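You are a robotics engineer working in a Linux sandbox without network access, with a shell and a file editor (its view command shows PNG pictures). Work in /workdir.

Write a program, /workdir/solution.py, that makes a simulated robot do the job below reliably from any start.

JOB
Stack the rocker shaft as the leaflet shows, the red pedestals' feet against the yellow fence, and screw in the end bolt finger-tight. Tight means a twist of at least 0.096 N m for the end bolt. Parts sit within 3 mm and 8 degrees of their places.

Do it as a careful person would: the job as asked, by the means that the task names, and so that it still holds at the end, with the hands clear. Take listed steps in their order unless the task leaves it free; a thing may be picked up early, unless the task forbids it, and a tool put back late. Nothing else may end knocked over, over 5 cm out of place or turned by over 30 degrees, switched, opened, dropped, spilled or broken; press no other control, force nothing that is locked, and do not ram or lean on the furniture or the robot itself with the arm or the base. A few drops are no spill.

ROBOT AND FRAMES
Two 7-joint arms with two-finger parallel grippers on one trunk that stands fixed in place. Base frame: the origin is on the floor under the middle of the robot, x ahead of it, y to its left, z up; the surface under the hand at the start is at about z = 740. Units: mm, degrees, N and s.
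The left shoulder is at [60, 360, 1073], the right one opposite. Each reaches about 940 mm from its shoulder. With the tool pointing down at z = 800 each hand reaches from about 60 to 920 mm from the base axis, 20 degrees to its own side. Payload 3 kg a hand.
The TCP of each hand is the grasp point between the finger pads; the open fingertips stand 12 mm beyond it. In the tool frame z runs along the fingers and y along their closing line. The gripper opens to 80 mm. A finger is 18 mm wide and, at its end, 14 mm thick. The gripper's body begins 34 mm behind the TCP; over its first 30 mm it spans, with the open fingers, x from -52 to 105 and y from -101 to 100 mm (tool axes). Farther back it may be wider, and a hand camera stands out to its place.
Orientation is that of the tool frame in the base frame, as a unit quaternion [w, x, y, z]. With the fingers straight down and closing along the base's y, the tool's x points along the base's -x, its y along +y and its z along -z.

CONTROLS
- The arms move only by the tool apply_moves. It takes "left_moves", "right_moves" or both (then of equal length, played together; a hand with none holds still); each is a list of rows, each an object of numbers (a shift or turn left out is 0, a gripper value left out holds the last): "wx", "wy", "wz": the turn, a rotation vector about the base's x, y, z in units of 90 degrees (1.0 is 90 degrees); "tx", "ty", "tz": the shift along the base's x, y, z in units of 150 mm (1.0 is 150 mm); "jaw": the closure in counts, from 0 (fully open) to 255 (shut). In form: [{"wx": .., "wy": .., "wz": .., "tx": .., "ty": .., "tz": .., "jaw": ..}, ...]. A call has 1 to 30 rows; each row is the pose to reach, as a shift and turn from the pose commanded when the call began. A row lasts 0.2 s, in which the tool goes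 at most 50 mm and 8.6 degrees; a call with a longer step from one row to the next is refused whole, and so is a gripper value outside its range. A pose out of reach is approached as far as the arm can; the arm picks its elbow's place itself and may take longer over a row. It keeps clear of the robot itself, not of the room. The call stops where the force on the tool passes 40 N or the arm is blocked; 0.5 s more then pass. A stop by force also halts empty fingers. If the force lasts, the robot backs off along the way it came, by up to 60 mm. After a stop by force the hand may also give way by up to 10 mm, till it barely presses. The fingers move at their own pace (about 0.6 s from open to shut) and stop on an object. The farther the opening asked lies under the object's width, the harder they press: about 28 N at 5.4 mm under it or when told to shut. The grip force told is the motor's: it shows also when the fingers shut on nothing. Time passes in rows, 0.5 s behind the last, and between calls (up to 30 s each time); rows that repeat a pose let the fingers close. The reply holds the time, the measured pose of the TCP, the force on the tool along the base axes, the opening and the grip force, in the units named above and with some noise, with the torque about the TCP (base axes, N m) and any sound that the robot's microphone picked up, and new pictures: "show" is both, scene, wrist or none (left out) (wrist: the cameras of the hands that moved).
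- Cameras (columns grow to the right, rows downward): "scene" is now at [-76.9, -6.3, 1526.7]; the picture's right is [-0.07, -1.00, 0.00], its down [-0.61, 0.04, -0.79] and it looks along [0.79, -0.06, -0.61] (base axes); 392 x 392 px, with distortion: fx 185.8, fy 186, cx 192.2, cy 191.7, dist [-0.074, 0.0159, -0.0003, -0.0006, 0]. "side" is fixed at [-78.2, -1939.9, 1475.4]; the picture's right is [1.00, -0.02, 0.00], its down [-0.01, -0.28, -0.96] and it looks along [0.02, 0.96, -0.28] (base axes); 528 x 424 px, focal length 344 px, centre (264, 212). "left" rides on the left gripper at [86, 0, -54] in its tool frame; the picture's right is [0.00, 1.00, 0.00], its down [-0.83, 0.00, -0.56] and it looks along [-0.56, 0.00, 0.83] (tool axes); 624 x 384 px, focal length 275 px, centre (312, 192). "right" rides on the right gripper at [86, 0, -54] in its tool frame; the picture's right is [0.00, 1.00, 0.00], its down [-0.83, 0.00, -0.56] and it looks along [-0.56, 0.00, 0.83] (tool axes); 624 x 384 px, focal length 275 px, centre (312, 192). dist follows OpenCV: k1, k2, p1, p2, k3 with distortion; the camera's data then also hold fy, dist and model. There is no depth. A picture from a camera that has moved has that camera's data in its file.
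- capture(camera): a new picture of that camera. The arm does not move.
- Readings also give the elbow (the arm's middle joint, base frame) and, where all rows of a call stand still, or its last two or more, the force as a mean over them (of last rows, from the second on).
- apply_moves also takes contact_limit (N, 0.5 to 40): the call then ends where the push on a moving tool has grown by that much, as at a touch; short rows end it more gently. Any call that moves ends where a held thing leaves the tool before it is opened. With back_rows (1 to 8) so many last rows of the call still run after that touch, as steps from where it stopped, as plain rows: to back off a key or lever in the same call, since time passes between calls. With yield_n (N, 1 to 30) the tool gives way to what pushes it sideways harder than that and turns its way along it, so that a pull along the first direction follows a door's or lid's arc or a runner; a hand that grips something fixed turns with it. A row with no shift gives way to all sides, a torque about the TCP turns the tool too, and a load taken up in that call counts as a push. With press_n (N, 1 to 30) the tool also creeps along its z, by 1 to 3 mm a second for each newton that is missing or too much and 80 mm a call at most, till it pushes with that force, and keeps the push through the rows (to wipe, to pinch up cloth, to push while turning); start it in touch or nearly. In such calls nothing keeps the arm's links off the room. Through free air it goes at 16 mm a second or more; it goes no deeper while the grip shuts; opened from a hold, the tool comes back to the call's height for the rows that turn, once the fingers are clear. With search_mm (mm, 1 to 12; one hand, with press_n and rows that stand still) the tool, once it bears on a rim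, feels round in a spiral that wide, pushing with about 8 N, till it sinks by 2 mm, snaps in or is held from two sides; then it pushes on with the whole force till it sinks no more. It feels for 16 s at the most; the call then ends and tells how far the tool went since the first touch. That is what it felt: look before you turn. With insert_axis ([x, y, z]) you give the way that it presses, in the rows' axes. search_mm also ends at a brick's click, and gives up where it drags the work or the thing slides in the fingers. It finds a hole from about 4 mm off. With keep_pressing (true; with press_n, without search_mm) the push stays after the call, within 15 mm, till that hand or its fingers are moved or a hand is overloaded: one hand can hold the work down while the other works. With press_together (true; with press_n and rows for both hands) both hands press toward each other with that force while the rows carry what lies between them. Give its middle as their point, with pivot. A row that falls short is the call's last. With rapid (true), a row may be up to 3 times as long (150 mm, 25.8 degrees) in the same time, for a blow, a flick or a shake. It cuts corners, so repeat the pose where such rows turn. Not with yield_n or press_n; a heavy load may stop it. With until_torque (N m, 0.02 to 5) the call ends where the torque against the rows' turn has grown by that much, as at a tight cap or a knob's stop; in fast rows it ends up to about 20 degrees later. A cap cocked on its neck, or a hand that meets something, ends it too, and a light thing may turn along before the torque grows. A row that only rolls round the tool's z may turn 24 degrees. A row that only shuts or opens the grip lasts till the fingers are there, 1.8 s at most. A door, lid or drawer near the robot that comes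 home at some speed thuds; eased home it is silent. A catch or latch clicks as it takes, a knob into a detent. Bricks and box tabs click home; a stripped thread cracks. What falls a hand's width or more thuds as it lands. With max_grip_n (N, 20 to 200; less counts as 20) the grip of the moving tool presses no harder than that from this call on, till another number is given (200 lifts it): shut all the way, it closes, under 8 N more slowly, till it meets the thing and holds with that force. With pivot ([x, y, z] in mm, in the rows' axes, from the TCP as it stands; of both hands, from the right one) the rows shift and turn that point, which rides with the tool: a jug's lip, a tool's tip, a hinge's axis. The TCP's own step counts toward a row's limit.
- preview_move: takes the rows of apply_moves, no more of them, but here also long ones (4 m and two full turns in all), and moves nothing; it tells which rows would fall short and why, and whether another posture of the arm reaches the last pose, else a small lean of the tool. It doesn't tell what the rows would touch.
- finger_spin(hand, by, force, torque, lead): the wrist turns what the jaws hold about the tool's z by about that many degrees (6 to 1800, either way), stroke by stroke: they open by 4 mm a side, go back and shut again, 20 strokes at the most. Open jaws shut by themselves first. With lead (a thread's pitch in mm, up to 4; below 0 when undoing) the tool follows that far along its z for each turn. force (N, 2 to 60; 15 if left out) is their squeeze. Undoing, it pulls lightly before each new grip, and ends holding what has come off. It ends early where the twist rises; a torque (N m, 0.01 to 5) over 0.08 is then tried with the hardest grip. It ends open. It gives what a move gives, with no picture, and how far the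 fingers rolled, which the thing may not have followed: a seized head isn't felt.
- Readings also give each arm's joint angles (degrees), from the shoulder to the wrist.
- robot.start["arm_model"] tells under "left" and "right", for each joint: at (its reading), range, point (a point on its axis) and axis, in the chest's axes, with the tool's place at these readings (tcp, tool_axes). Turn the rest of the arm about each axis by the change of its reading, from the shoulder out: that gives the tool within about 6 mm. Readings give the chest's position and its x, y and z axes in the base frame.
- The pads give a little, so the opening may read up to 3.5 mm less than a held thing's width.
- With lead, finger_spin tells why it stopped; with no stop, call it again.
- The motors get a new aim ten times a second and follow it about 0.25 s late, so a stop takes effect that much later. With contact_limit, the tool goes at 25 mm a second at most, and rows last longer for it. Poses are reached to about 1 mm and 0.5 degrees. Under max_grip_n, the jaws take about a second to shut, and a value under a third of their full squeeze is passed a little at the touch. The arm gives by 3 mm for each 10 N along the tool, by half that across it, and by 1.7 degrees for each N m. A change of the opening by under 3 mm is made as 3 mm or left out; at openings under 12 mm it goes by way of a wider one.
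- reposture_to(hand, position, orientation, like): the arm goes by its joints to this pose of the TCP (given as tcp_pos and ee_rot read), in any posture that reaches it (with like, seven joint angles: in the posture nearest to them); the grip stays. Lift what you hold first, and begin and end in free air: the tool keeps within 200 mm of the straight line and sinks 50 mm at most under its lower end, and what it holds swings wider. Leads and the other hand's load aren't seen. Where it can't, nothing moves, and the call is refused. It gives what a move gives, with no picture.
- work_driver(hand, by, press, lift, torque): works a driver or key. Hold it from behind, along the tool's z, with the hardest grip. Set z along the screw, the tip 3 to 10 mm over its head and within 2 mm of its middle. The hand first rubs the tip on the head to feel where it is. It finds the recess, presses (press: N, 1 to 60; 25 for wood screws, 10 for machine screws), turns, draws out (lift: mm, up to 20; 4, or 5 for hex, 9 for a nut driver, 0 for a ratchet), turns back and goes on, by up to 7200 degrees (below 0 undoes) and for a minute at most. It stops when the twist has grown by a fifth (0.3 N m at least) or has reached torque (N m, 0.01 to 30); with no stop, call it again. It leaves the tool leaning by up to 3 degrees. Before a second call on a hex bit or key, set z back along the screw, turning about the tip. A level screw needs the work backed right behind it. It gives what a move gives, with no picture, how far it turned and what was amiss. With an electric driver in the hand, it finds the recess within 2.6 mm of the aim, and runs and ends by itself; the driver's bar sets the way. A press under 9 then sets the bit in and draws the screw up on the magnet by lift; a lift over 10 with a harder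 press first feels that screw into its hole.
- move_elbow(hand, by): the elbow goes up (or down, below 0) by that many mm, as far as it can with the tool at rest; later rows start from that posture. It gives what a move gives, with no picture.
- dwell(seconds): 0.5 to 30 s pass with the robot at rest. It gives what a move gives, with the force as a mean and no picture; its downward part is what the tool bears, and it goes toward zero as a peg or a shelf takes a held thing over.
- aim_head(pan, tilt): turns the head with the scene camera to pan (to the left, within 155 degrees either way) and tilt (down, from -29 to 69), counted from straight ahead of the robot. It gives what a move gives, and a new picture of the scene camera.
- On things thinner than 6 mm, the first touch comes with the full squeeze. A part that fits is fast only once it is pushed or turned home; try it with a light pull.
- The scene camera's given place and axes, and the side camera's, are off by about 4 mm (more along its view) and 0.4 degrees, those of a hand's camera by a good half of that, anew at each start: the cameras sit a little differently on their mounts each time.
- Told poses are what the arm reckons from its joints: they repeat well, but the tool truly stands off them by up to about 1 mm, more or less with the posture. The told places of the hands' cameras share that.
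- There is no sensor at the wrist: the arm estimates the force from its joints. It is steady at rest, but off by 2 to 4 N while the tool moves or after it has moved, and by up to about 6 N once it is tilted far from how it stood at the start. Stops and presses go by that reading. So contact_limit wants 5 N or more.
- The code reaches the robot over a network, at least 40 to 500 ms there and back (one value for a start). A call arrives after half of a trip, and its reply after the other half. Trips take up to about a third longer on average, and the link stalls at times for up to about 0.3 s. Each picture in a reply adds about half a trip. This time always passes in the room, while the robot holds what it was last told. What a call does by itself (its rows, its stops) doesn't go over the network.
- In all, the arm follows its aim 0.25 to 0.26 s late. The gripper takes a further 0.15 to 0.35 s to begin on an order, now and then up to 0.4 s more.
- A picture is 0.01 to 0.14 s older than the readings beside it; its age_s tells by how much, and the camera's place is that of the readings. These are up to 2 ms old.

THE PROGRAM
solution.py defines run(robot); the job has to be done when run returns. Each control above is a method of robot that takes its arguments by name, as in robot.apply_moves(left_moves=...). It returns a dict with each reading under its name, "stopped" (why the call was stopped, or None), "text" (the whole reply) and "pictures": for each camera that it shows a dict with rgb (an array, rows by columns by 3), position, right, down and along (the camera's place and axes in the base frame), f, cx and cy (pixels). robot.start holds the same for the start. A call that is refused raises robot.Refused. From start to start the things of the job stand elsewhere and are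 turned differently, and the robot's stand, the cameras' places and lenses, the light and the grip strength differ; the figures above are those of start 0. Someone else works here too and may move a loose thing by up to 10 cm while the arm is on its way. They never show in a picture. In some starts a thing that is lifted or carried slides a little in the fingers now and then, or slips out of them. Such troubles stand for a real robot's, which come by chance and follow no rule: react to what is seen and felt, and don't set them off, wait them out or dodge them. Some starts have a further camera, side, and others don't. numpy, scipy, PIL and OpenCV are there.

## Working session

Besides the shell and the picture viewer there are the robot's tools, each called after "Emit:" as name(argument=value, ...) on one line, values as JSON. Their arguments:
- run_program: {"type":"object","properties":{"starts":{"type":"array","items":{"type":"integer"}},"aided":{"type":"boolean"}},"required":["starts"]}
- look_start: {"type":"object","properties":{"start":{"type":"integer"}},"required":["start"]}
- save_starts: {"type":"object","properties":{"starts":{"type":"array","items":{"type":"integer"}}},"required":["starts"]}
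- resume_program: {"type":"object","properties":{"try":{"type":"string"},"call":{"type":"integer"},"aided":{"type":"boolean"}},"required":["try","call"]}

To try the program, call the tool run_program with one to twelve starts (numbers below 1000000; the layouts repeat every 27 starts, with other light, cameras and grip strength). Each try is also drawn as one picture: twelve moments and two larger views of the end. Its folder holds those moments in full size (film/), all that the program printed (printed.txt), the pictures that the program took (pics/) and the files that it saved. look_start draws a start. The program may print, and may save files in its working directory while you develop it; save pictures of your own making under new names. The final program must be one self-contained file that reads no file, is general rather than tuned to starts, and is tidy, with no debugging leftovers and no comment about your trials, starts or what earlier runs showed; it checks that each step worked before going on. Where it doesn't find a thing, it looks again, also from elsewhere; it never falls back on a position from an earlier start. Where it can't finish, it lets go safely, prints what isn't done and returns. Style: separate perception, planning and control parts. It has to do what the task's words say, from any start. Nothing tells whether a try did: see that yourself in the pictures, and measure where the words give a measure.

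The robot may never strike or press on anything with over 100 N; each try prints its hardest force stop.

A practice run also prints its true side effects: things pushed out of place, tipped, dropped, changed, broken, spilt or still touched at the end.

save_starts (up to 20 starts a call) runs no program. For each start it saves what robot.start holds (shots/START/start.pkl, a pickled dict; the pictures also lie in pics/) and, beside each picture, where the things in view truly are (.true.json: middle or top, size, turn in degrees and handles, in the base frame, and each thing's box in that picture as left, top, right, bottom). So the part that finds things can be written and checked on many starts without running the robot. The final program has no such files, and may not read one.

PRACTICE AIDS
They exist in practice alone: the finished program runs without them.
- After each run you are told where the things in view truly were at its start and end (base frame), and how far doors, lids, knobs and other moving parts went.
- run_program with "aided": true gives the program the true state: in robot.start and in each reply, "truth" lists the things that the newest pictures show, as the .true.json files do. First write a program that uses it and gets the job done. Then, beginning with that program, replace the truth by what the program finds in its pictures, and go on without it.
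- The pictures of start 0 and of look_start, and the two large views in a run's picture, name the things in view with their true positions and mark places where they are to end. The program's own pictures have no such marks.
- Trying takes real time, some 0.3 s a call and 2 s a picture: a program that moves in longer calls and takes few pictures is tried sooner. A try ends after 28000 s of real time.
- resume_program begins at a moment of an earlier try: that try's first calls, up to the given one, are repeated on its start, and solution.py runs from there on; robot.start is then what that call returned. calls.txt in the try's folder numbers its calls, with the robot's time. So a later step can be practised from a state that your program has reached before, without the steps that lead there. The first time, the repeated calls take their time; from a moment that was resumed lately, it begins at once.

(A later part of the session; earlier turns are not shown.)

```bash
cd /workdir && ls -la . src && wc -l src/*.py
```

```text
.:
total 372
drwxr-xr-x  8 agent agent  4096 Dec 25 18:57 .
drwxr-xr-x 22 root  root   4096 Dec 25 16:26 ..
-rw-r--r--  1 agent agent  2881 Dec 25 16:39 ba.py
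-rwxr-xr-x  1 agent agent    80 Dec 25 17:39 build.sh
-rw-r--r--  1 agent agent  1662 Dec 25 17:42 c1.py
-rw-r--r--  1 agent agent   518 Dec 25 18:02 c1x.py
-rw-r--r--  1 agent agent  3634 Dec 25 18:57 dev.py
-rw-r--r--  1 agent agent  1166 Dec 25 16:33 e1.py
-rw-r--r--  1 agent agent  1121 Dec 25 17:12 e10.py
-rw-r--r--  1 agent agent   772 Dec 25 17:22 e11.py
-rw-r--r--  1 agent agent  1032 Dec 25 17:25 e12.py
-rw-r--r--  1 agent agent   286 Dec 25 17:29 e13.py
-rw-r--r--  1 agent agent  1029 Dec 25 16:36 e2.py
-rw-r--r--  1 agent agent   598 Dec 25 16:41 e3.py
-rw-r--r--  1 agent agent   661 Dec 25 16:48 e4.py
-rw-r--r--  1 agent agent   281 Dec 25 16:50 e5.py
-rw-r--r--  1 agent agent  3045 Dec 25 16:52 e6.py
-rw-r--r--  1 agent agent   893 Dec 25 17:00 e7.py
-rw-r--r--  1 agent agent  1415 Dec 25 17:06 e8.py
-rw-r--r--  1 agent agent  1820 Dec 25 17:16 e9.py
-rw-r--r--  1 agent agent  5394 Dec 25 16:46 fingfit.py
-rw-r--r--  1 agent agent  1255 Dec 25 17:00 kin.py
-rwxr-xr-x  1 agent agent    61 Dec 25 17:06 mk.sh
drwxr-xr-x  2 agent agent  4096 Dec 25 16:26 pics
drwxr-xr-x 52 agent agent  4096 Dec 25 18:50 runs
drwxr-xr-x 29 agent agent  4096 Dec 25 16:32 shots
-rw-r--r--  1 agent agent 72215 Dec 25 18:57 sol.py
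-rw-r--r--  1 agent agent 72215 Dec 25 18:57 solution.py
drwxr-xr-x  2 agent agent  4096 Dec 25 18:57 src
drwxr-xr-x  3 agent agent  4096 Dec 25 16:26 start0
-rw-r--r--  1 agent agent   871 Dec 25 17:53 t1.py
-rw-r--r--  1 agent agent  1118 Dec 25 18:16 t10.py
-rw-r--r--  1 agent agent   692 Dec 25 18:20 t11.py
-rw-r--r--  1 agent agent   139 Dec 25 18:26 t12.py
-rw-r--r--  1 agent agent   606 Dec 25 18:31 t13.py
-rw-r--r--  1 agent agent  2736 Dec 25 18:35 t14.py
-rw-r--r--  1 agent agent   218 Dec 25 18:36 t15.py
-rw-r--r--  1 agent agent   986 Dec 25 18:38 t16.py
-rw-r--r--  1 agent agent  1805 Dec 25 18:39 t17.py
-rw-r--r--  1 agent agent  3080 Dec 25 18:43 t18.py
-rw-r--r--  1 agent agent   590 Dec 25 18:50 t19.py
-rw-r--r--  1 agent agent  1190 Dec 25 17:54 t2.py
-rw-r--r--  1 agent agent  1978 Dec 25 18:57 t20.py
-rw-r--r--  1 agent agent  1448 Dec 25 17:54 t3.py
-rw-r--r--  1 agent agent   763 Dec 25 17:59 t4.py
-rw-r--r--  1 agent agent  3474 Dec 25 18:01 t5.py
-rw-r--r--  1 agent agent   806 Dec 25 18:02 t6.py
-rw-r--r--  1 agent agent  1388 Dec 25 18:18 t7.py
-rw-r--r--  1 agent agent   479 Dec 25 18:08 t8.py
-rw-r--r--  1 agent agent  1006 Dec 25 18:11 t9.py
-rw-r--r--  1 agent agent  3767 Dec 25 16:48 util.py
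drwxr-xr-x  2 agent agent  4096 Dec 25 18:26 v
-rw-r--r--  1 agent agent  1347 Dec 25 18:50 x1.py
-rw-r--r--  1 agent agent   615 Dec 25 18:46 xh.py
-rw-r--r--  1 agent agent  2585 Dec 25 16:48 xlib.py
-rw-r--r--  1 agent agent  2977 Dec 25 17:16 ylib.py

src:
total 92
drwxr-xr-x 2 agent agent  4096 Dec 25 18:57 .
drwxr-xr-x 8 agent agent  4096 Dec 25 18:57 ..
-rw-r--r-- 1 agent agent  4018 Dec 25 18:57 a_base.py
-rw-r--r-- 1 agent agent  6544 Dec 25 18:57 b_parts.py
-rw-r--r-- 1 agent agent 10270 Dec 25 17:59 c_view.py
-rw-r--r-- 1 agent agent  4467 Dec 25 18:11 d_fit.py
-rw-r--r-- 1 agent agent 13648 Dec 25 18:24 e_find.py
-rw-r--r-- 1 agent agent  7390 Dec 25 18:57 f_reach.py
-rw-r--r-- 1 agent agent 22335 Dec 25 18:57 g_plan.py
-rw-r--r-- 1 agent agent  3543 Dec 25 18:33 h_arm.py
  117 src/a_base.py
  142 src/b_parts.py
  206 src/c_view.py
   78 src/d_fit.py
  254 src/e_find.py
  139 src/f_reach.py
  411 src/g_plan.py
   81 src/h_arm.py
 1428 total
```

```bash
cd /workdir && cat src/a_base.py src/b_parts.py src/c_view.py
```

```text
"""Stack a rocker shaft as its leaflet shows and screw in the end bolt.

Each part is found with the hand cameras, picked up and threaded onto the top of the shaft.  The hand
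then swings round the part, which the shaft keeps level, until it reaches in from the front, and so
can take the part all the way down to its seat.

Units are mm, degrees and N.  A hand pose is [x, y, z, yaw, pitch, roll]: with no angle the fingers
point down and the camera is on the robot's side; a negative pitch swings the camera upward, and a
roll lifts one finger above the other.
"""
from dataclasses import dataclass, field, replace
from functools import cached_property
from itertools import chain, islice, product

import cv2
import numpy as np
from scipy.optimize import least_squares, minimize
from scipy.spatial import ConvexHull, cKDTree
from scipy.spatial.transform import Rotation

# ======================================================================================================
# Geometry
# ======================================================================================================

HANDS = ("left", "right")
UP = np.array([0.0, 0.0, 1.0])


def rot_x(angle):
    c, s = np.cos(np.radians(angle)), np.sin(np.radians(angle))
    return np.array([[1, 0, 0], [0, c, -s], [0, s, c]])


def rot_y(angle):
    c, s = np.cos(np.radians(angle)), np.sin(np.radians(angle))
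    return np.array([[c, 0, s], [0, 1, 0], [-s, 0, c]])


def rot_z(angle):
    c, s = np.cos(np.radians(angle)), np.sin(np.radians(angle))
    return np.array([[c, -s, 0], [s, c, 0], [0, 0, 1]])


def wrap(angle):
    return (angle + 180) % 360 - 180


def tool_axes(yaw, pitch, roll):
    return rot_z(yaw) @ rot_x(roll) @ rot_y(180 - pitch)


def hand_pose(point, angles, at=(0, 0, 0)):
    """The hand pose that puts the tool-frame point `at` on `point`."""
    return np.r_[np.asarray(point, float) - tool_axes(*angles) @ np.asarray(at, float), angles]


def tool_point(pose, at):
    return pose[:3] + np.asarray(at, float) @ tool_axes(*pose[3:]).T


def unit(vector):
    return np.asarray(vector, float) / np.linalg.norm(vector)


def at_height(pose, z):
    return np.r_[pose[:2], z, pose[3:]]


def moved(pose, shift):
    return np.r_[pose[:3] + shift, pose[3:]]


def between(start, end, step, turn, about=(0, 0, 0)):
    """Poses from `start` (left out) to `end`, the tool-frame point `about` going in a straight line."""
    a, b = tool_point(start, about), tool_point(end, about)
    angles = end[3:] - start[3:]
    count = int(np.ceil(max(np.linalg.norm(b - a) / step, np.abs(angles).sum() / turn, 1)))
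    return [hand_pose(a + (b - a) * k, start[3:] + angles * k, about) for k in np.arange(1, count + 1) / count]


def circle(radius, count=24):
    """A regular polygon whose sides touch the circle."""
    angles = np.arange(count) * 2 * np.pi / count
    return radius / np.cos(np.pi / count) * np.c_[np.cos(angles), np.sin(angles)]


def rectangle(x0, x1, y0, y1):
    return np.array([[x0, y0], [x1, y0], [x1, y1], [x0, y1]], float)


def prism(outline, bottom, top):
    return np.vstack([np.c_[outline, np.full(len(outline), z)] for z in (bottom, top)])


def grid(*axes):
    return np.stack(np.meshgrid(*axes, indexing="ij"), -1).reshape(-1, len(axes)).astype(float)


def span(reach, step):
    return np.arange(-reach, reach + step / 2, step)


def along_outline(outline, z, spacing, closed=True):
    """Points on a level outline, with their tangents."""
    corners = np.c_[np.asarray(outline, float), np.full(len(outline), z)]
    points, tangents = [], []
    for a, b in zip(corners, np.roll(corners, -1, 0) if closed else corners[1:]):
        length = np.linalg.norm(b - a)
        count = max(1, round(length / spacing))
        points.append(a + (np.arange(count)[:, None] + 0.5) / count * (b - a))
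        tangents.append(np.tile((b - a) / length, (count, 1)))
    return np.vstack(points), np.vstack(tangents)


def joined(*pieces):
    return tuple(np.concatenate(column) for column in zip(*pieces))


# ======================================================================================================
# The parts, the stand and the leaflet's order
# ======================================================================================================

TABLE = 740.0
BORE_RADIUS = 7.1


@dataclass(frozen=True, eq=False)
class Kind:
    """A kind of thing.  Its frame has the origin under the bore and is turned as it sits in the stack."""
    name: str
    colour: str
    height: float
    slabs: tuple        # level prisms: outline (anticlockwise), bottom, top
    rods: tuple = ()    # level cylinders: one end, the other, radius
    bore: float = BORE_RADIUS
    round: bool = False
    falls: tuple = ()   # the other ways in which it can lie: tilt, spin
    sure: float = 0.42  # from this score on, a match of its edges leaves no doubt

    @cached_property
    def hulls(self):
        return [ConvexHull(outline).equations for outline, _, _ in self.slabs]

    @cached_property
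    def corners(self):
        rods = [np.add(end, radius * way) for *ends, radius in self.rods for end in ends for way in np.r_[np.eye(3), -np.eye(3)]
                if abs(way @ np.subtract(*ends)) < 1e-6]
        return np.vstack([prism(*slab) for slab in self.slabs] + rods + [[0, 0, 0], [0, 0, self.height]])

    @cached_property
    def cloud(self):
        """Points all over its surface."""
        pieces = [self.corners]
        for hull, (outline, bottom, top) in zip(self.hulls, self.slabs):
            heights = np.linspace(bottom, top, 2 + int((top - bottom) / 12))
            inner = grid(*(np.arange(low, high, 8) for low, high in zip(outline.min(0), outline.max(0))))
            inner = inner[(inner @ hull[:, :2].T + hull[:, 2]).max(1) < 0]
            pieces += [along_outline(outline, z, 4)[0] for z in heights] + [prism(inner, bottom, top)]
        return np.vstack(pieces)

    @cached_property
    def rims(self):
        return [along_outline(outline, top, 2.5) for outline, _, top in self.slabs]


def disc(name, colour, radius, height, chamfer):
    return Kind(name, colour, height, ((circle(radius), chamfer, height - chamfer),), round=True)


ROCKER_TAIL = np.array([[-8.8, -9], [-2.2, -35.8], [3.9, -38.9], [8.6, -33.9], [6.2, -27.6], [9, -9]])
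ROCKER_ARM = np.array([[8.7, 9], [5.2, 20], [-5.2, 20], [-8.7, 9]])
ROCKER_RODS = (((-5.5, 24, 7), (5.5, 24, 7), 4.4), ((6, 24, 7), (14, 24, 7), 2), ((-16, 24, 7), (-11, 24, 7), 2),
               ((-10.5, 24, 7), (-6, 24, 7), 4.8))
PEDESTAL_NOSE = 13 * np.array([[np.cos(angle), np.sin(angle)] for angle in np.radians(np.linspace(104, 256, 11))])

BLACK_ROCKER = Kind("black rocker", "any", 14, ((circle(12.45), 0.8, 13.2), (ROCKER_TAIL, 2.2, 11.8), (ROCKER_ARM, 2.7, 11.3)),
                    ROCKER_RODS, bore=6.8, falls=((180, 0),))
SILVER_ROCKER = replace(BLACK_ROCKER, name="silver rocker")
PEDESTAL = Kind("red pedestal", "red", 18, ((np.r_[PEDESTAL_NOSE, [[23, -19], [30, -19], [30, 19], [23, 19]]], 0, 18),),
                falls=((90, 0), (90, 103.8)), sure=0.62)
BANJO = Kind("brass banjo", "brass", 10, ((circle(13.45), 0.7, 9.3),),
             (((-19, 0, 5), (-14, 0, 5), 4.4), ((-28.5, 0, 5), (-20, 0, 5), 2.8)))
SPRING = replace(disc("blue spring", "blue", 10.3, 20, 1.2), bore=7.4, falls=((90, 0),))
RING = disc("copper ring", "copper", 11.5, 5, 0.7)
WASHER = disc("black washer", "grey", 14, 4, 0.5)
BOLT = Kind("end bolt", "grey", 22, ((circle(12), 10, 12), (circle(8.4, 6)[::-1, ::-1], 12, 21.5)), (((0, 0, 0), (0, 0, 9), 4),),
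            bore=0, falls=((109, 0), (51, 0), (180, 0)), sure=0.39)
RACK = Kind("rack", "wood", 12, ((rectangle(-24, 24, -98, 98), 0, 12),), bore=0)
RACK_TOP = 14.0
PEGS = np.array([[0, y, 24.0] for y in (-75, -25, 25, 75)])  # where the rack carries a part

HALF_STACK = (BLACK_ROCKER, PEDESTAL, SILVER_ROCKER, SPRING, SILVER_ROCKER, PEDESTAL, BLACK_ROCKER)
STACK = (*HALF_STACK, RING, BANJO, RING, *HALF_STACK, WASHER)

# The stand, about the shaft's axis with x toward the fence; heights are above the table.
SHAFT_RADIUS, SHAFT_TOP, COLLAR_TOP, FENCE_TOP, PLATE_TOP = 7.0, 282.0, 34.0, 270.0, 8.0
PLATE = rectangle(-59, 59, -59, 59)
FENCE = rectangle(30.5, 38, -20, 20)
LEAFLET_HEIGHT, LEAFLET_LEAN = 275.0, 0.56  # it leans back by this much for each mm up
SHAFT_END = Kind("shaft", "grey", 0, ((circle(SHAFT_RADIUS), -1.3, -1.2),), (((0, 0, -30), (0, 0, -2), SHAFT_RADIUS),), bore=4.0)
STAND = Kind("stand", "grey", FENCE_TOP, ((PLATE, 0, PLATE_TOP), (FENCE, PLATE_TOP, FENCE_TOP - 1)), bore=0)
# All that the hand must keep clear of on the stand and on the rack.
STAND_BULK = Kind("stand", "grey", SHAFT_TOP, (
    *STAND.slabs, (circle(SHAFT_RADIUS, 8), 0, SHAFT_TOP), (rectangle(-28, 30, -27, 27), 0, 29), (rectangle(38, 59, -4, 4), 0, 70),
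    *((circle(6, 6) + corner, 0, 14) for corner in 0.82 * PLATE)))
RACK_BULK = Kind("rack", "wood", RACK_TOP, ((RACK.slabs[0][0], 0, RACK_TOP), *((circle(8, 8) + peg[:2], 0, 28) for peg in PEGS)))


@dataclass(eq=False)
class Thing:
    kind: Kind
    place: np.ndarray
    yaw: float = 0.0
    tilt: float = 0.0
    spin: float = 0.0

    @property
    def axes(self):
        return rot_z(self.yaw) @ rot_y(self.tilt) @ rot_z(self.spin)

    @property
    def middle(self):
        return self.world(self.kind.height / 2 * UP)

    @property
    def floor(self):
        return round(self.world(self.kind.corners)[:, 2].min())

    @property
    def spot(self):
        return np.r_[self.middle[:2], self.floor]

    @property
    def upright(self):
        return abs(self.tilt) < 25

    def world(self, points):
        return np.asarray(points, float) @ self.axes.T + self.place


def resting(kind, spot, yaw, tilt=0.0, spin=0.0):
    """A thing that lies with its middle over this spot."""
    thing = Thing(kind, np.zeros(3), yaw, tilt, spin)
    return replace(thing, place=spot - np.r_[thing.middle[:2], thing.world(kind.corners)[:, 2].min()])


@dataclass
class Scene:
    """What is known of the table."""
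    stand: Thing
    leaflets: np.ndarray                        # points along their feet
    spots: np.ndarray                           # places on the table top, well away from its edges
    shaft_ends: dict                            # where each hand finds the middle of the shaft's end
    things: list = field(default_factory=list)  # what lies about
    stack: list = field(default_factory=list)   # what sits on the shaft

    @property
    def seat(self):
        return TABLE + COLLAR_TOP + sum(thing.kind.height for thing in self.stack)

# ======================================================================================================
# Perception: pictures and the fitting of edges
# ======================================================================================================

CAMERA_TILT = 34.2
CAMERA_PLACE = np.array([85.3, 0.0, -53.8])
CAMERA_AXES = rot_y(-CAMERA_TILT) @ rot_z(90)

# Corners of a finger in the tool frame, y counted outward from the face of its pad.
FINGER_CORNERS = np.array([[8.39, 9.35, 10.61], [8.5, 9.41, -4.97], [8.8, 8.04, -5.01], [-8.5, 7.86, -5.1],
                           [-8.78, 0.13, -4.64], [6.98, -0.18, 11.52], [8.44, 14.38, 10.54],
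                           [8.38, 14.48, -2.82], [9.98, 25.52, -21.84]])
FINGER_EDGES = ((0, 1), (2, 3), (3, 4), (5, 0), (7, 6), (8, 7))
# Boxes that hold one finger, as (x, y, z) ranges in the same measure.
FINGER_BOXES = (((-9, 9), (0, 14.5), (-5, 12)), ((-10, 10), (7.5, 21), (-14, -3)), ((-11, 11), (7.5, 26.5), (-34, -14)))


def ramp(value, low, high):
    return np.clip((value - low) / (high - low), 0, 1)


class View:
    """A picture of a hand camera, with the place of its hand and the colour classes of its pixels."""

    def __init__(self, reply, hand, mount_error):
        picture = reply["pictures"][hand]
        told = np.stack([picture["right"], picture["down"], picture["along"]], 1)
        self.axes = Rotation.from_matrix(told @ CAMERA_AXES.T).as_matrix()
        self.tcp = np.array(reply[hand + "_tcp_pos"], float)
        self.opening = reply[hand + "_grip_width"]
        self.focal = picture["f"]
        self.centre = np.array([picture["cx"], picture["cy"]]) - 0.5
        self.mount_error = mount_error
        self.rgb = np.asarray(picture["rgb"], np.float32)
        self.size = np.array(self.rgb.shape[1::-1])
        red, green, blue = np.log(cv2.GaussianBlur(self.rgb, (0, 0), 0.8) + 6).transpose(2, 0, 1)
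        purple, warm = (red + blue) / 2 - green, (red - blue) / 2
        table = (purple < -0.08) & (np.abs(warm + 0.04) < 0.2)
        table |= not table.any()
        self.purple, self.warm = purple - np.median(purple[table]), warm - np.median(warm[table])
        self.light = green - np.median(green[table])

    def colour(self, name):
        """How far each pixel, from 0 to 1, has this colour; measured against the green of the table."""
        purple, warm = self.purple, self.warm
        if name == "red":
            return ramp(purple, 0.18, 0.32)
        if name == "blue":
            return ramp(warm, -0.12, -0.3)
        if name == "yellow":
            return ramp(warm, 0.16, 0.32) * ramp(purple, 0.1, 0.03)
        if name == "brass":
            return ramp(warm, 0.14, 0.28) * ramp(purple, 0.26, 0.18)
        if name == "copper":
            return ramp(warm, 0.25, 0.4) * ramp(purple, 0.15, 0.23)
        if name == "wood":
            return ramp(warm, 0.16, 0.28) * ramp(purple, 0.0, 0.06) * ramp(purple, 0.35, 0.25)
        if name == "grey":
            return ramp(purple, 0.04, 0.1) * ramp(np.abs(warm - 0.04), 0.26, 0.16)
        return np.maximum(ramp(purple, 0.04, 0.1), ramp(np.abs(warm), 0.14, 0.28))

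    @cached_property
    def clear(self):
        """The pixels that no finger covers."""
        return self.finger_mask() == 0

    @cached_property
    def contrast(self):
        """Channels in which a step tells an edge: lightness, and with more weight the hue."""
        return np.dstack([self.light, 2.5 * self.purple, 1.5 * self.warm]).astype(np.float32)

    @cached_property
    def grain(self):
        """For each pixel the direction across its edge, as cosine and sine of twice the angle; 0 if it is plain."""
        smooth = cv2.GaussianBlur(self.contrast, (0, 0), 0.7)
        across, down = (cv2.Sobel(smooth, -1, *order) / 8 for order in ((1, 0), (0, 1)))
        parts = (across * across - down * down).sum(2), (2 * across * down).sum(2)
        strength = np.hypot(*parts)
        return [part * self.clear / (strength + 0.04 * np.sqrt(strength) + 0.001) for part in parts]

    @property
    def eye(self):
        return self.tcp + self.axes @ (CAMERA_PLACE + CAMERA_AXES @ self.mount_error[:3])

    def project_tool(self, points, error=None):
        error = self.mount_error if error is None else error
        axes = CAMERA_AXES @ Rotation.from_rotvec(error[3:], degrees=True).as_matrix()
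        local = (points - CAMERA_PLACE - CAMERA_AXES @ error[:3]) @ axes
        return self.centre + self.focal * local[..., :2] / np.maximum(local[..., 2:], 1)

    def project(self, points):
        return self.project_tool((points - self.tcp) @ self.axes)

    def blank(self):
        return np.zeros(self.rgb.shape[:2], np.uint8)

    def fill(self, mask, pixels, value=1):
        hull = cv2.convexHull(np.round(np.clip(pixels, -3000, 3000) * 8).astype(np.int32))
        cv2.fillConvexPoly(mask, hull, value, shift=3)

    def finger_mask(self, grow=1.0):
        mask = self.blank()
        for side, box in product((-1, 1), FINGER_BOXES):
            corners = grid(*(np.array(box) + [-grow, grow])) + [0, self.opening / 2, 0]
            self.fill(mask, self.project_tool(corners * [1, side, 1]))
        return mask

    def lookup(self, image, pixels):
        """The image's values at these pixels; zero outside it."""
        cols, rows = np.moveaxis(np.round(pixels).astype(int), -1, 0)
        inside = (cols >= 0) & (cols < self.size[0]) & (rows >= 0) & (rows < self.size[1])
        return image[rows * inside, cols * inside] * inside


def normals_of(pixels, ahead):
    tangent = ahead - pixels
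    tangent /= np.linalg.norm(tangent, axis=-1, keepdims=True) + 1e-9
    return np.stack([-tangent[..., 1], tangent[..., 0]], -1)


def find_edges(image, pixels, normals, reach):
    """The offset along each normal of the strongest step near it, and the height of that step.

    In an image of one channel only steps that rise along the normal count."""
    offsets = span(reach + 1, 0.25)
    sideways = normals[:, ::-1] * [1, -1]
    spots = pixels[:, None] + offsets[:, None] * normals[:, None]
    profile = np.mean([cv2.remap(image, (spots + k * sideways[:, None]).astype(np.float32), None, cv2.INTER_CUBIC,
                                 borderMode=cv2.BORDER_REPLICATE) for k in (-1, 0, 1)], 0)
    steps = profile[:, 8:] - profile[:, :-8]
    steps = np.linalg.norm(steps, axis=2) if steps.ndim == 3 else steps
    offsets = offsets[4:-4]
    best = np.argmax(steps * (1 - 0.4 * (offsets / reach) ** 2), 1)
    rows = np.arange(len(pixels))
    for _ in range(3):
        best = np.clip(best, 1, len(offsets) - 2)
        best += np.argmax([steps[rows, best + k] for k in (-1, 0, 1)], 0) - 1
    peak = (best > 0) & (best < len(offsets) - 1)
    best = np.clip(best, 1, len(offsets) - 2)
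    before, top, after = (steps[rows, best + k] for k in (-1, 0, 1))
    fine = np.clip(0.5 * (before - after) / np.minimum(before - 2 * top + after, -1e-6), -1, 1)
    return offsets[best] + 0.25 * fine, top * peak


def fit_edges(images, model, guess, spread, reaches, least_step, noise=0.3, usable=None):
    """Fit the parameters of `model`, which gives for each image its edge pixels and pixels just ahead of them.

    `spread` tells how far each parameter may stray from the guess.  Returns the parameters and the
    share of the edge points that were found where the model has them."""
    guess = np.array(guess, float)
    params = guess
    for reach in reaches:
        found = []
        for k, (image, (pixels, ahead)) in enumerate(zip(images, model(params))):
            normals = normals_of(pixels, ahead)
            offset, height = find_edges(image, pixels, normals, reach)
            seen = np.all((pixels > 2) & (pixels < np.array(image.shape[1::-1]) - 3), 1)
            if usable is not None:
                seen &= usable(k, pixels)
            found.append((pixels + offset[:, None] * normals, normals, seen & (height > least_step), seen))

        def misses(x):
            return np.concatenate([((pixels - spots) * normals).sum(1)[good]
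                                   for (pixels, _), (spots, normals, good, _) in zip(model(x), found)])

        def residuals(x):
            miss = misses(x) / (noise * max(1, reach / 2))
            return np.r_[np.sign(miss) * np.sqrt(2 * np.log1p(miss * miss / 2)), (x - guess) / spread]

        params = least_squares(residuals, params, x_scale=spread, diff_step=None, max_nfev=12).x
    return params, np.sum(np.abs(misses(params)) < 0.8) / max(1, sum(seen.sum() for *_, seen in found))


def finger_edges(opening):
    """Points on the edges of both fingers and points just ahead, the brighter side to their right."""
    shares = np.linspace(0.15, 0.85, 8)[:, None]
    points, ahead = [], []
    for side, (a, b) in product((-1, 1), FINGER_EDGES):
        a, b = ((FINGER_CORNERS[k] + [0, opening / 2, 0]) * [1, side, 1] for k in (a, b))
        points.append(a + shares * (b - a))
        ahead.append(points[-1] - side * 0.01 * (b - a))
    return np.vstack(points), np.vstack(ahead)


def calibrate_mount(views):
    """How a camera truly sits on its hand (shift and turn in its own axes), from where it sees the fingers."""
    images = [np.ascontiguousarray(view.rgb[..., 1]) for view in views]
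    edges = [finger_edges(view.opening) for view in views]

    def model(error):
        return [tuple(view.project_tool(p, error) for p in pair) for view, pair in zip(views, edges)]

    slopes = [[cv2.Sobel(cv2.GaussianBlur(image, (0, 0), 1.5), -1, *order) for order in ((1, 0), (0, 1))]
              for image in images]
    shifts = grid(span(24, 1), span(24, 1))
    trials = []
    for depth in span(14, 1):
        score = 0
        for view, (across, down), (pixels, ahead) in zip(views, slopes, model(np.array([0, 0, depth, 0, 0, 0]))):
            normals, spots = normals_of(pixels, ahead), pixels + shifts[:, None]
            rise = view.lookup(across, spots) * normals[:, 0] + view.lookup(down, spots) * normals[:, 1]
            score = score + np.tanh(rise / 80).sum(1)
        trials.append((score.max(), *(-shifts[score.argmax()] * (90 - depth) / views[0].focal), depth, 0, 0, 0))
    return fit_edges(images, model, max(trials)[1:], np.array([3, 3, 6, 0.1, 0.1, 0.1]), (3, 3, 1.5, 1.5), 8, 0.15)
```

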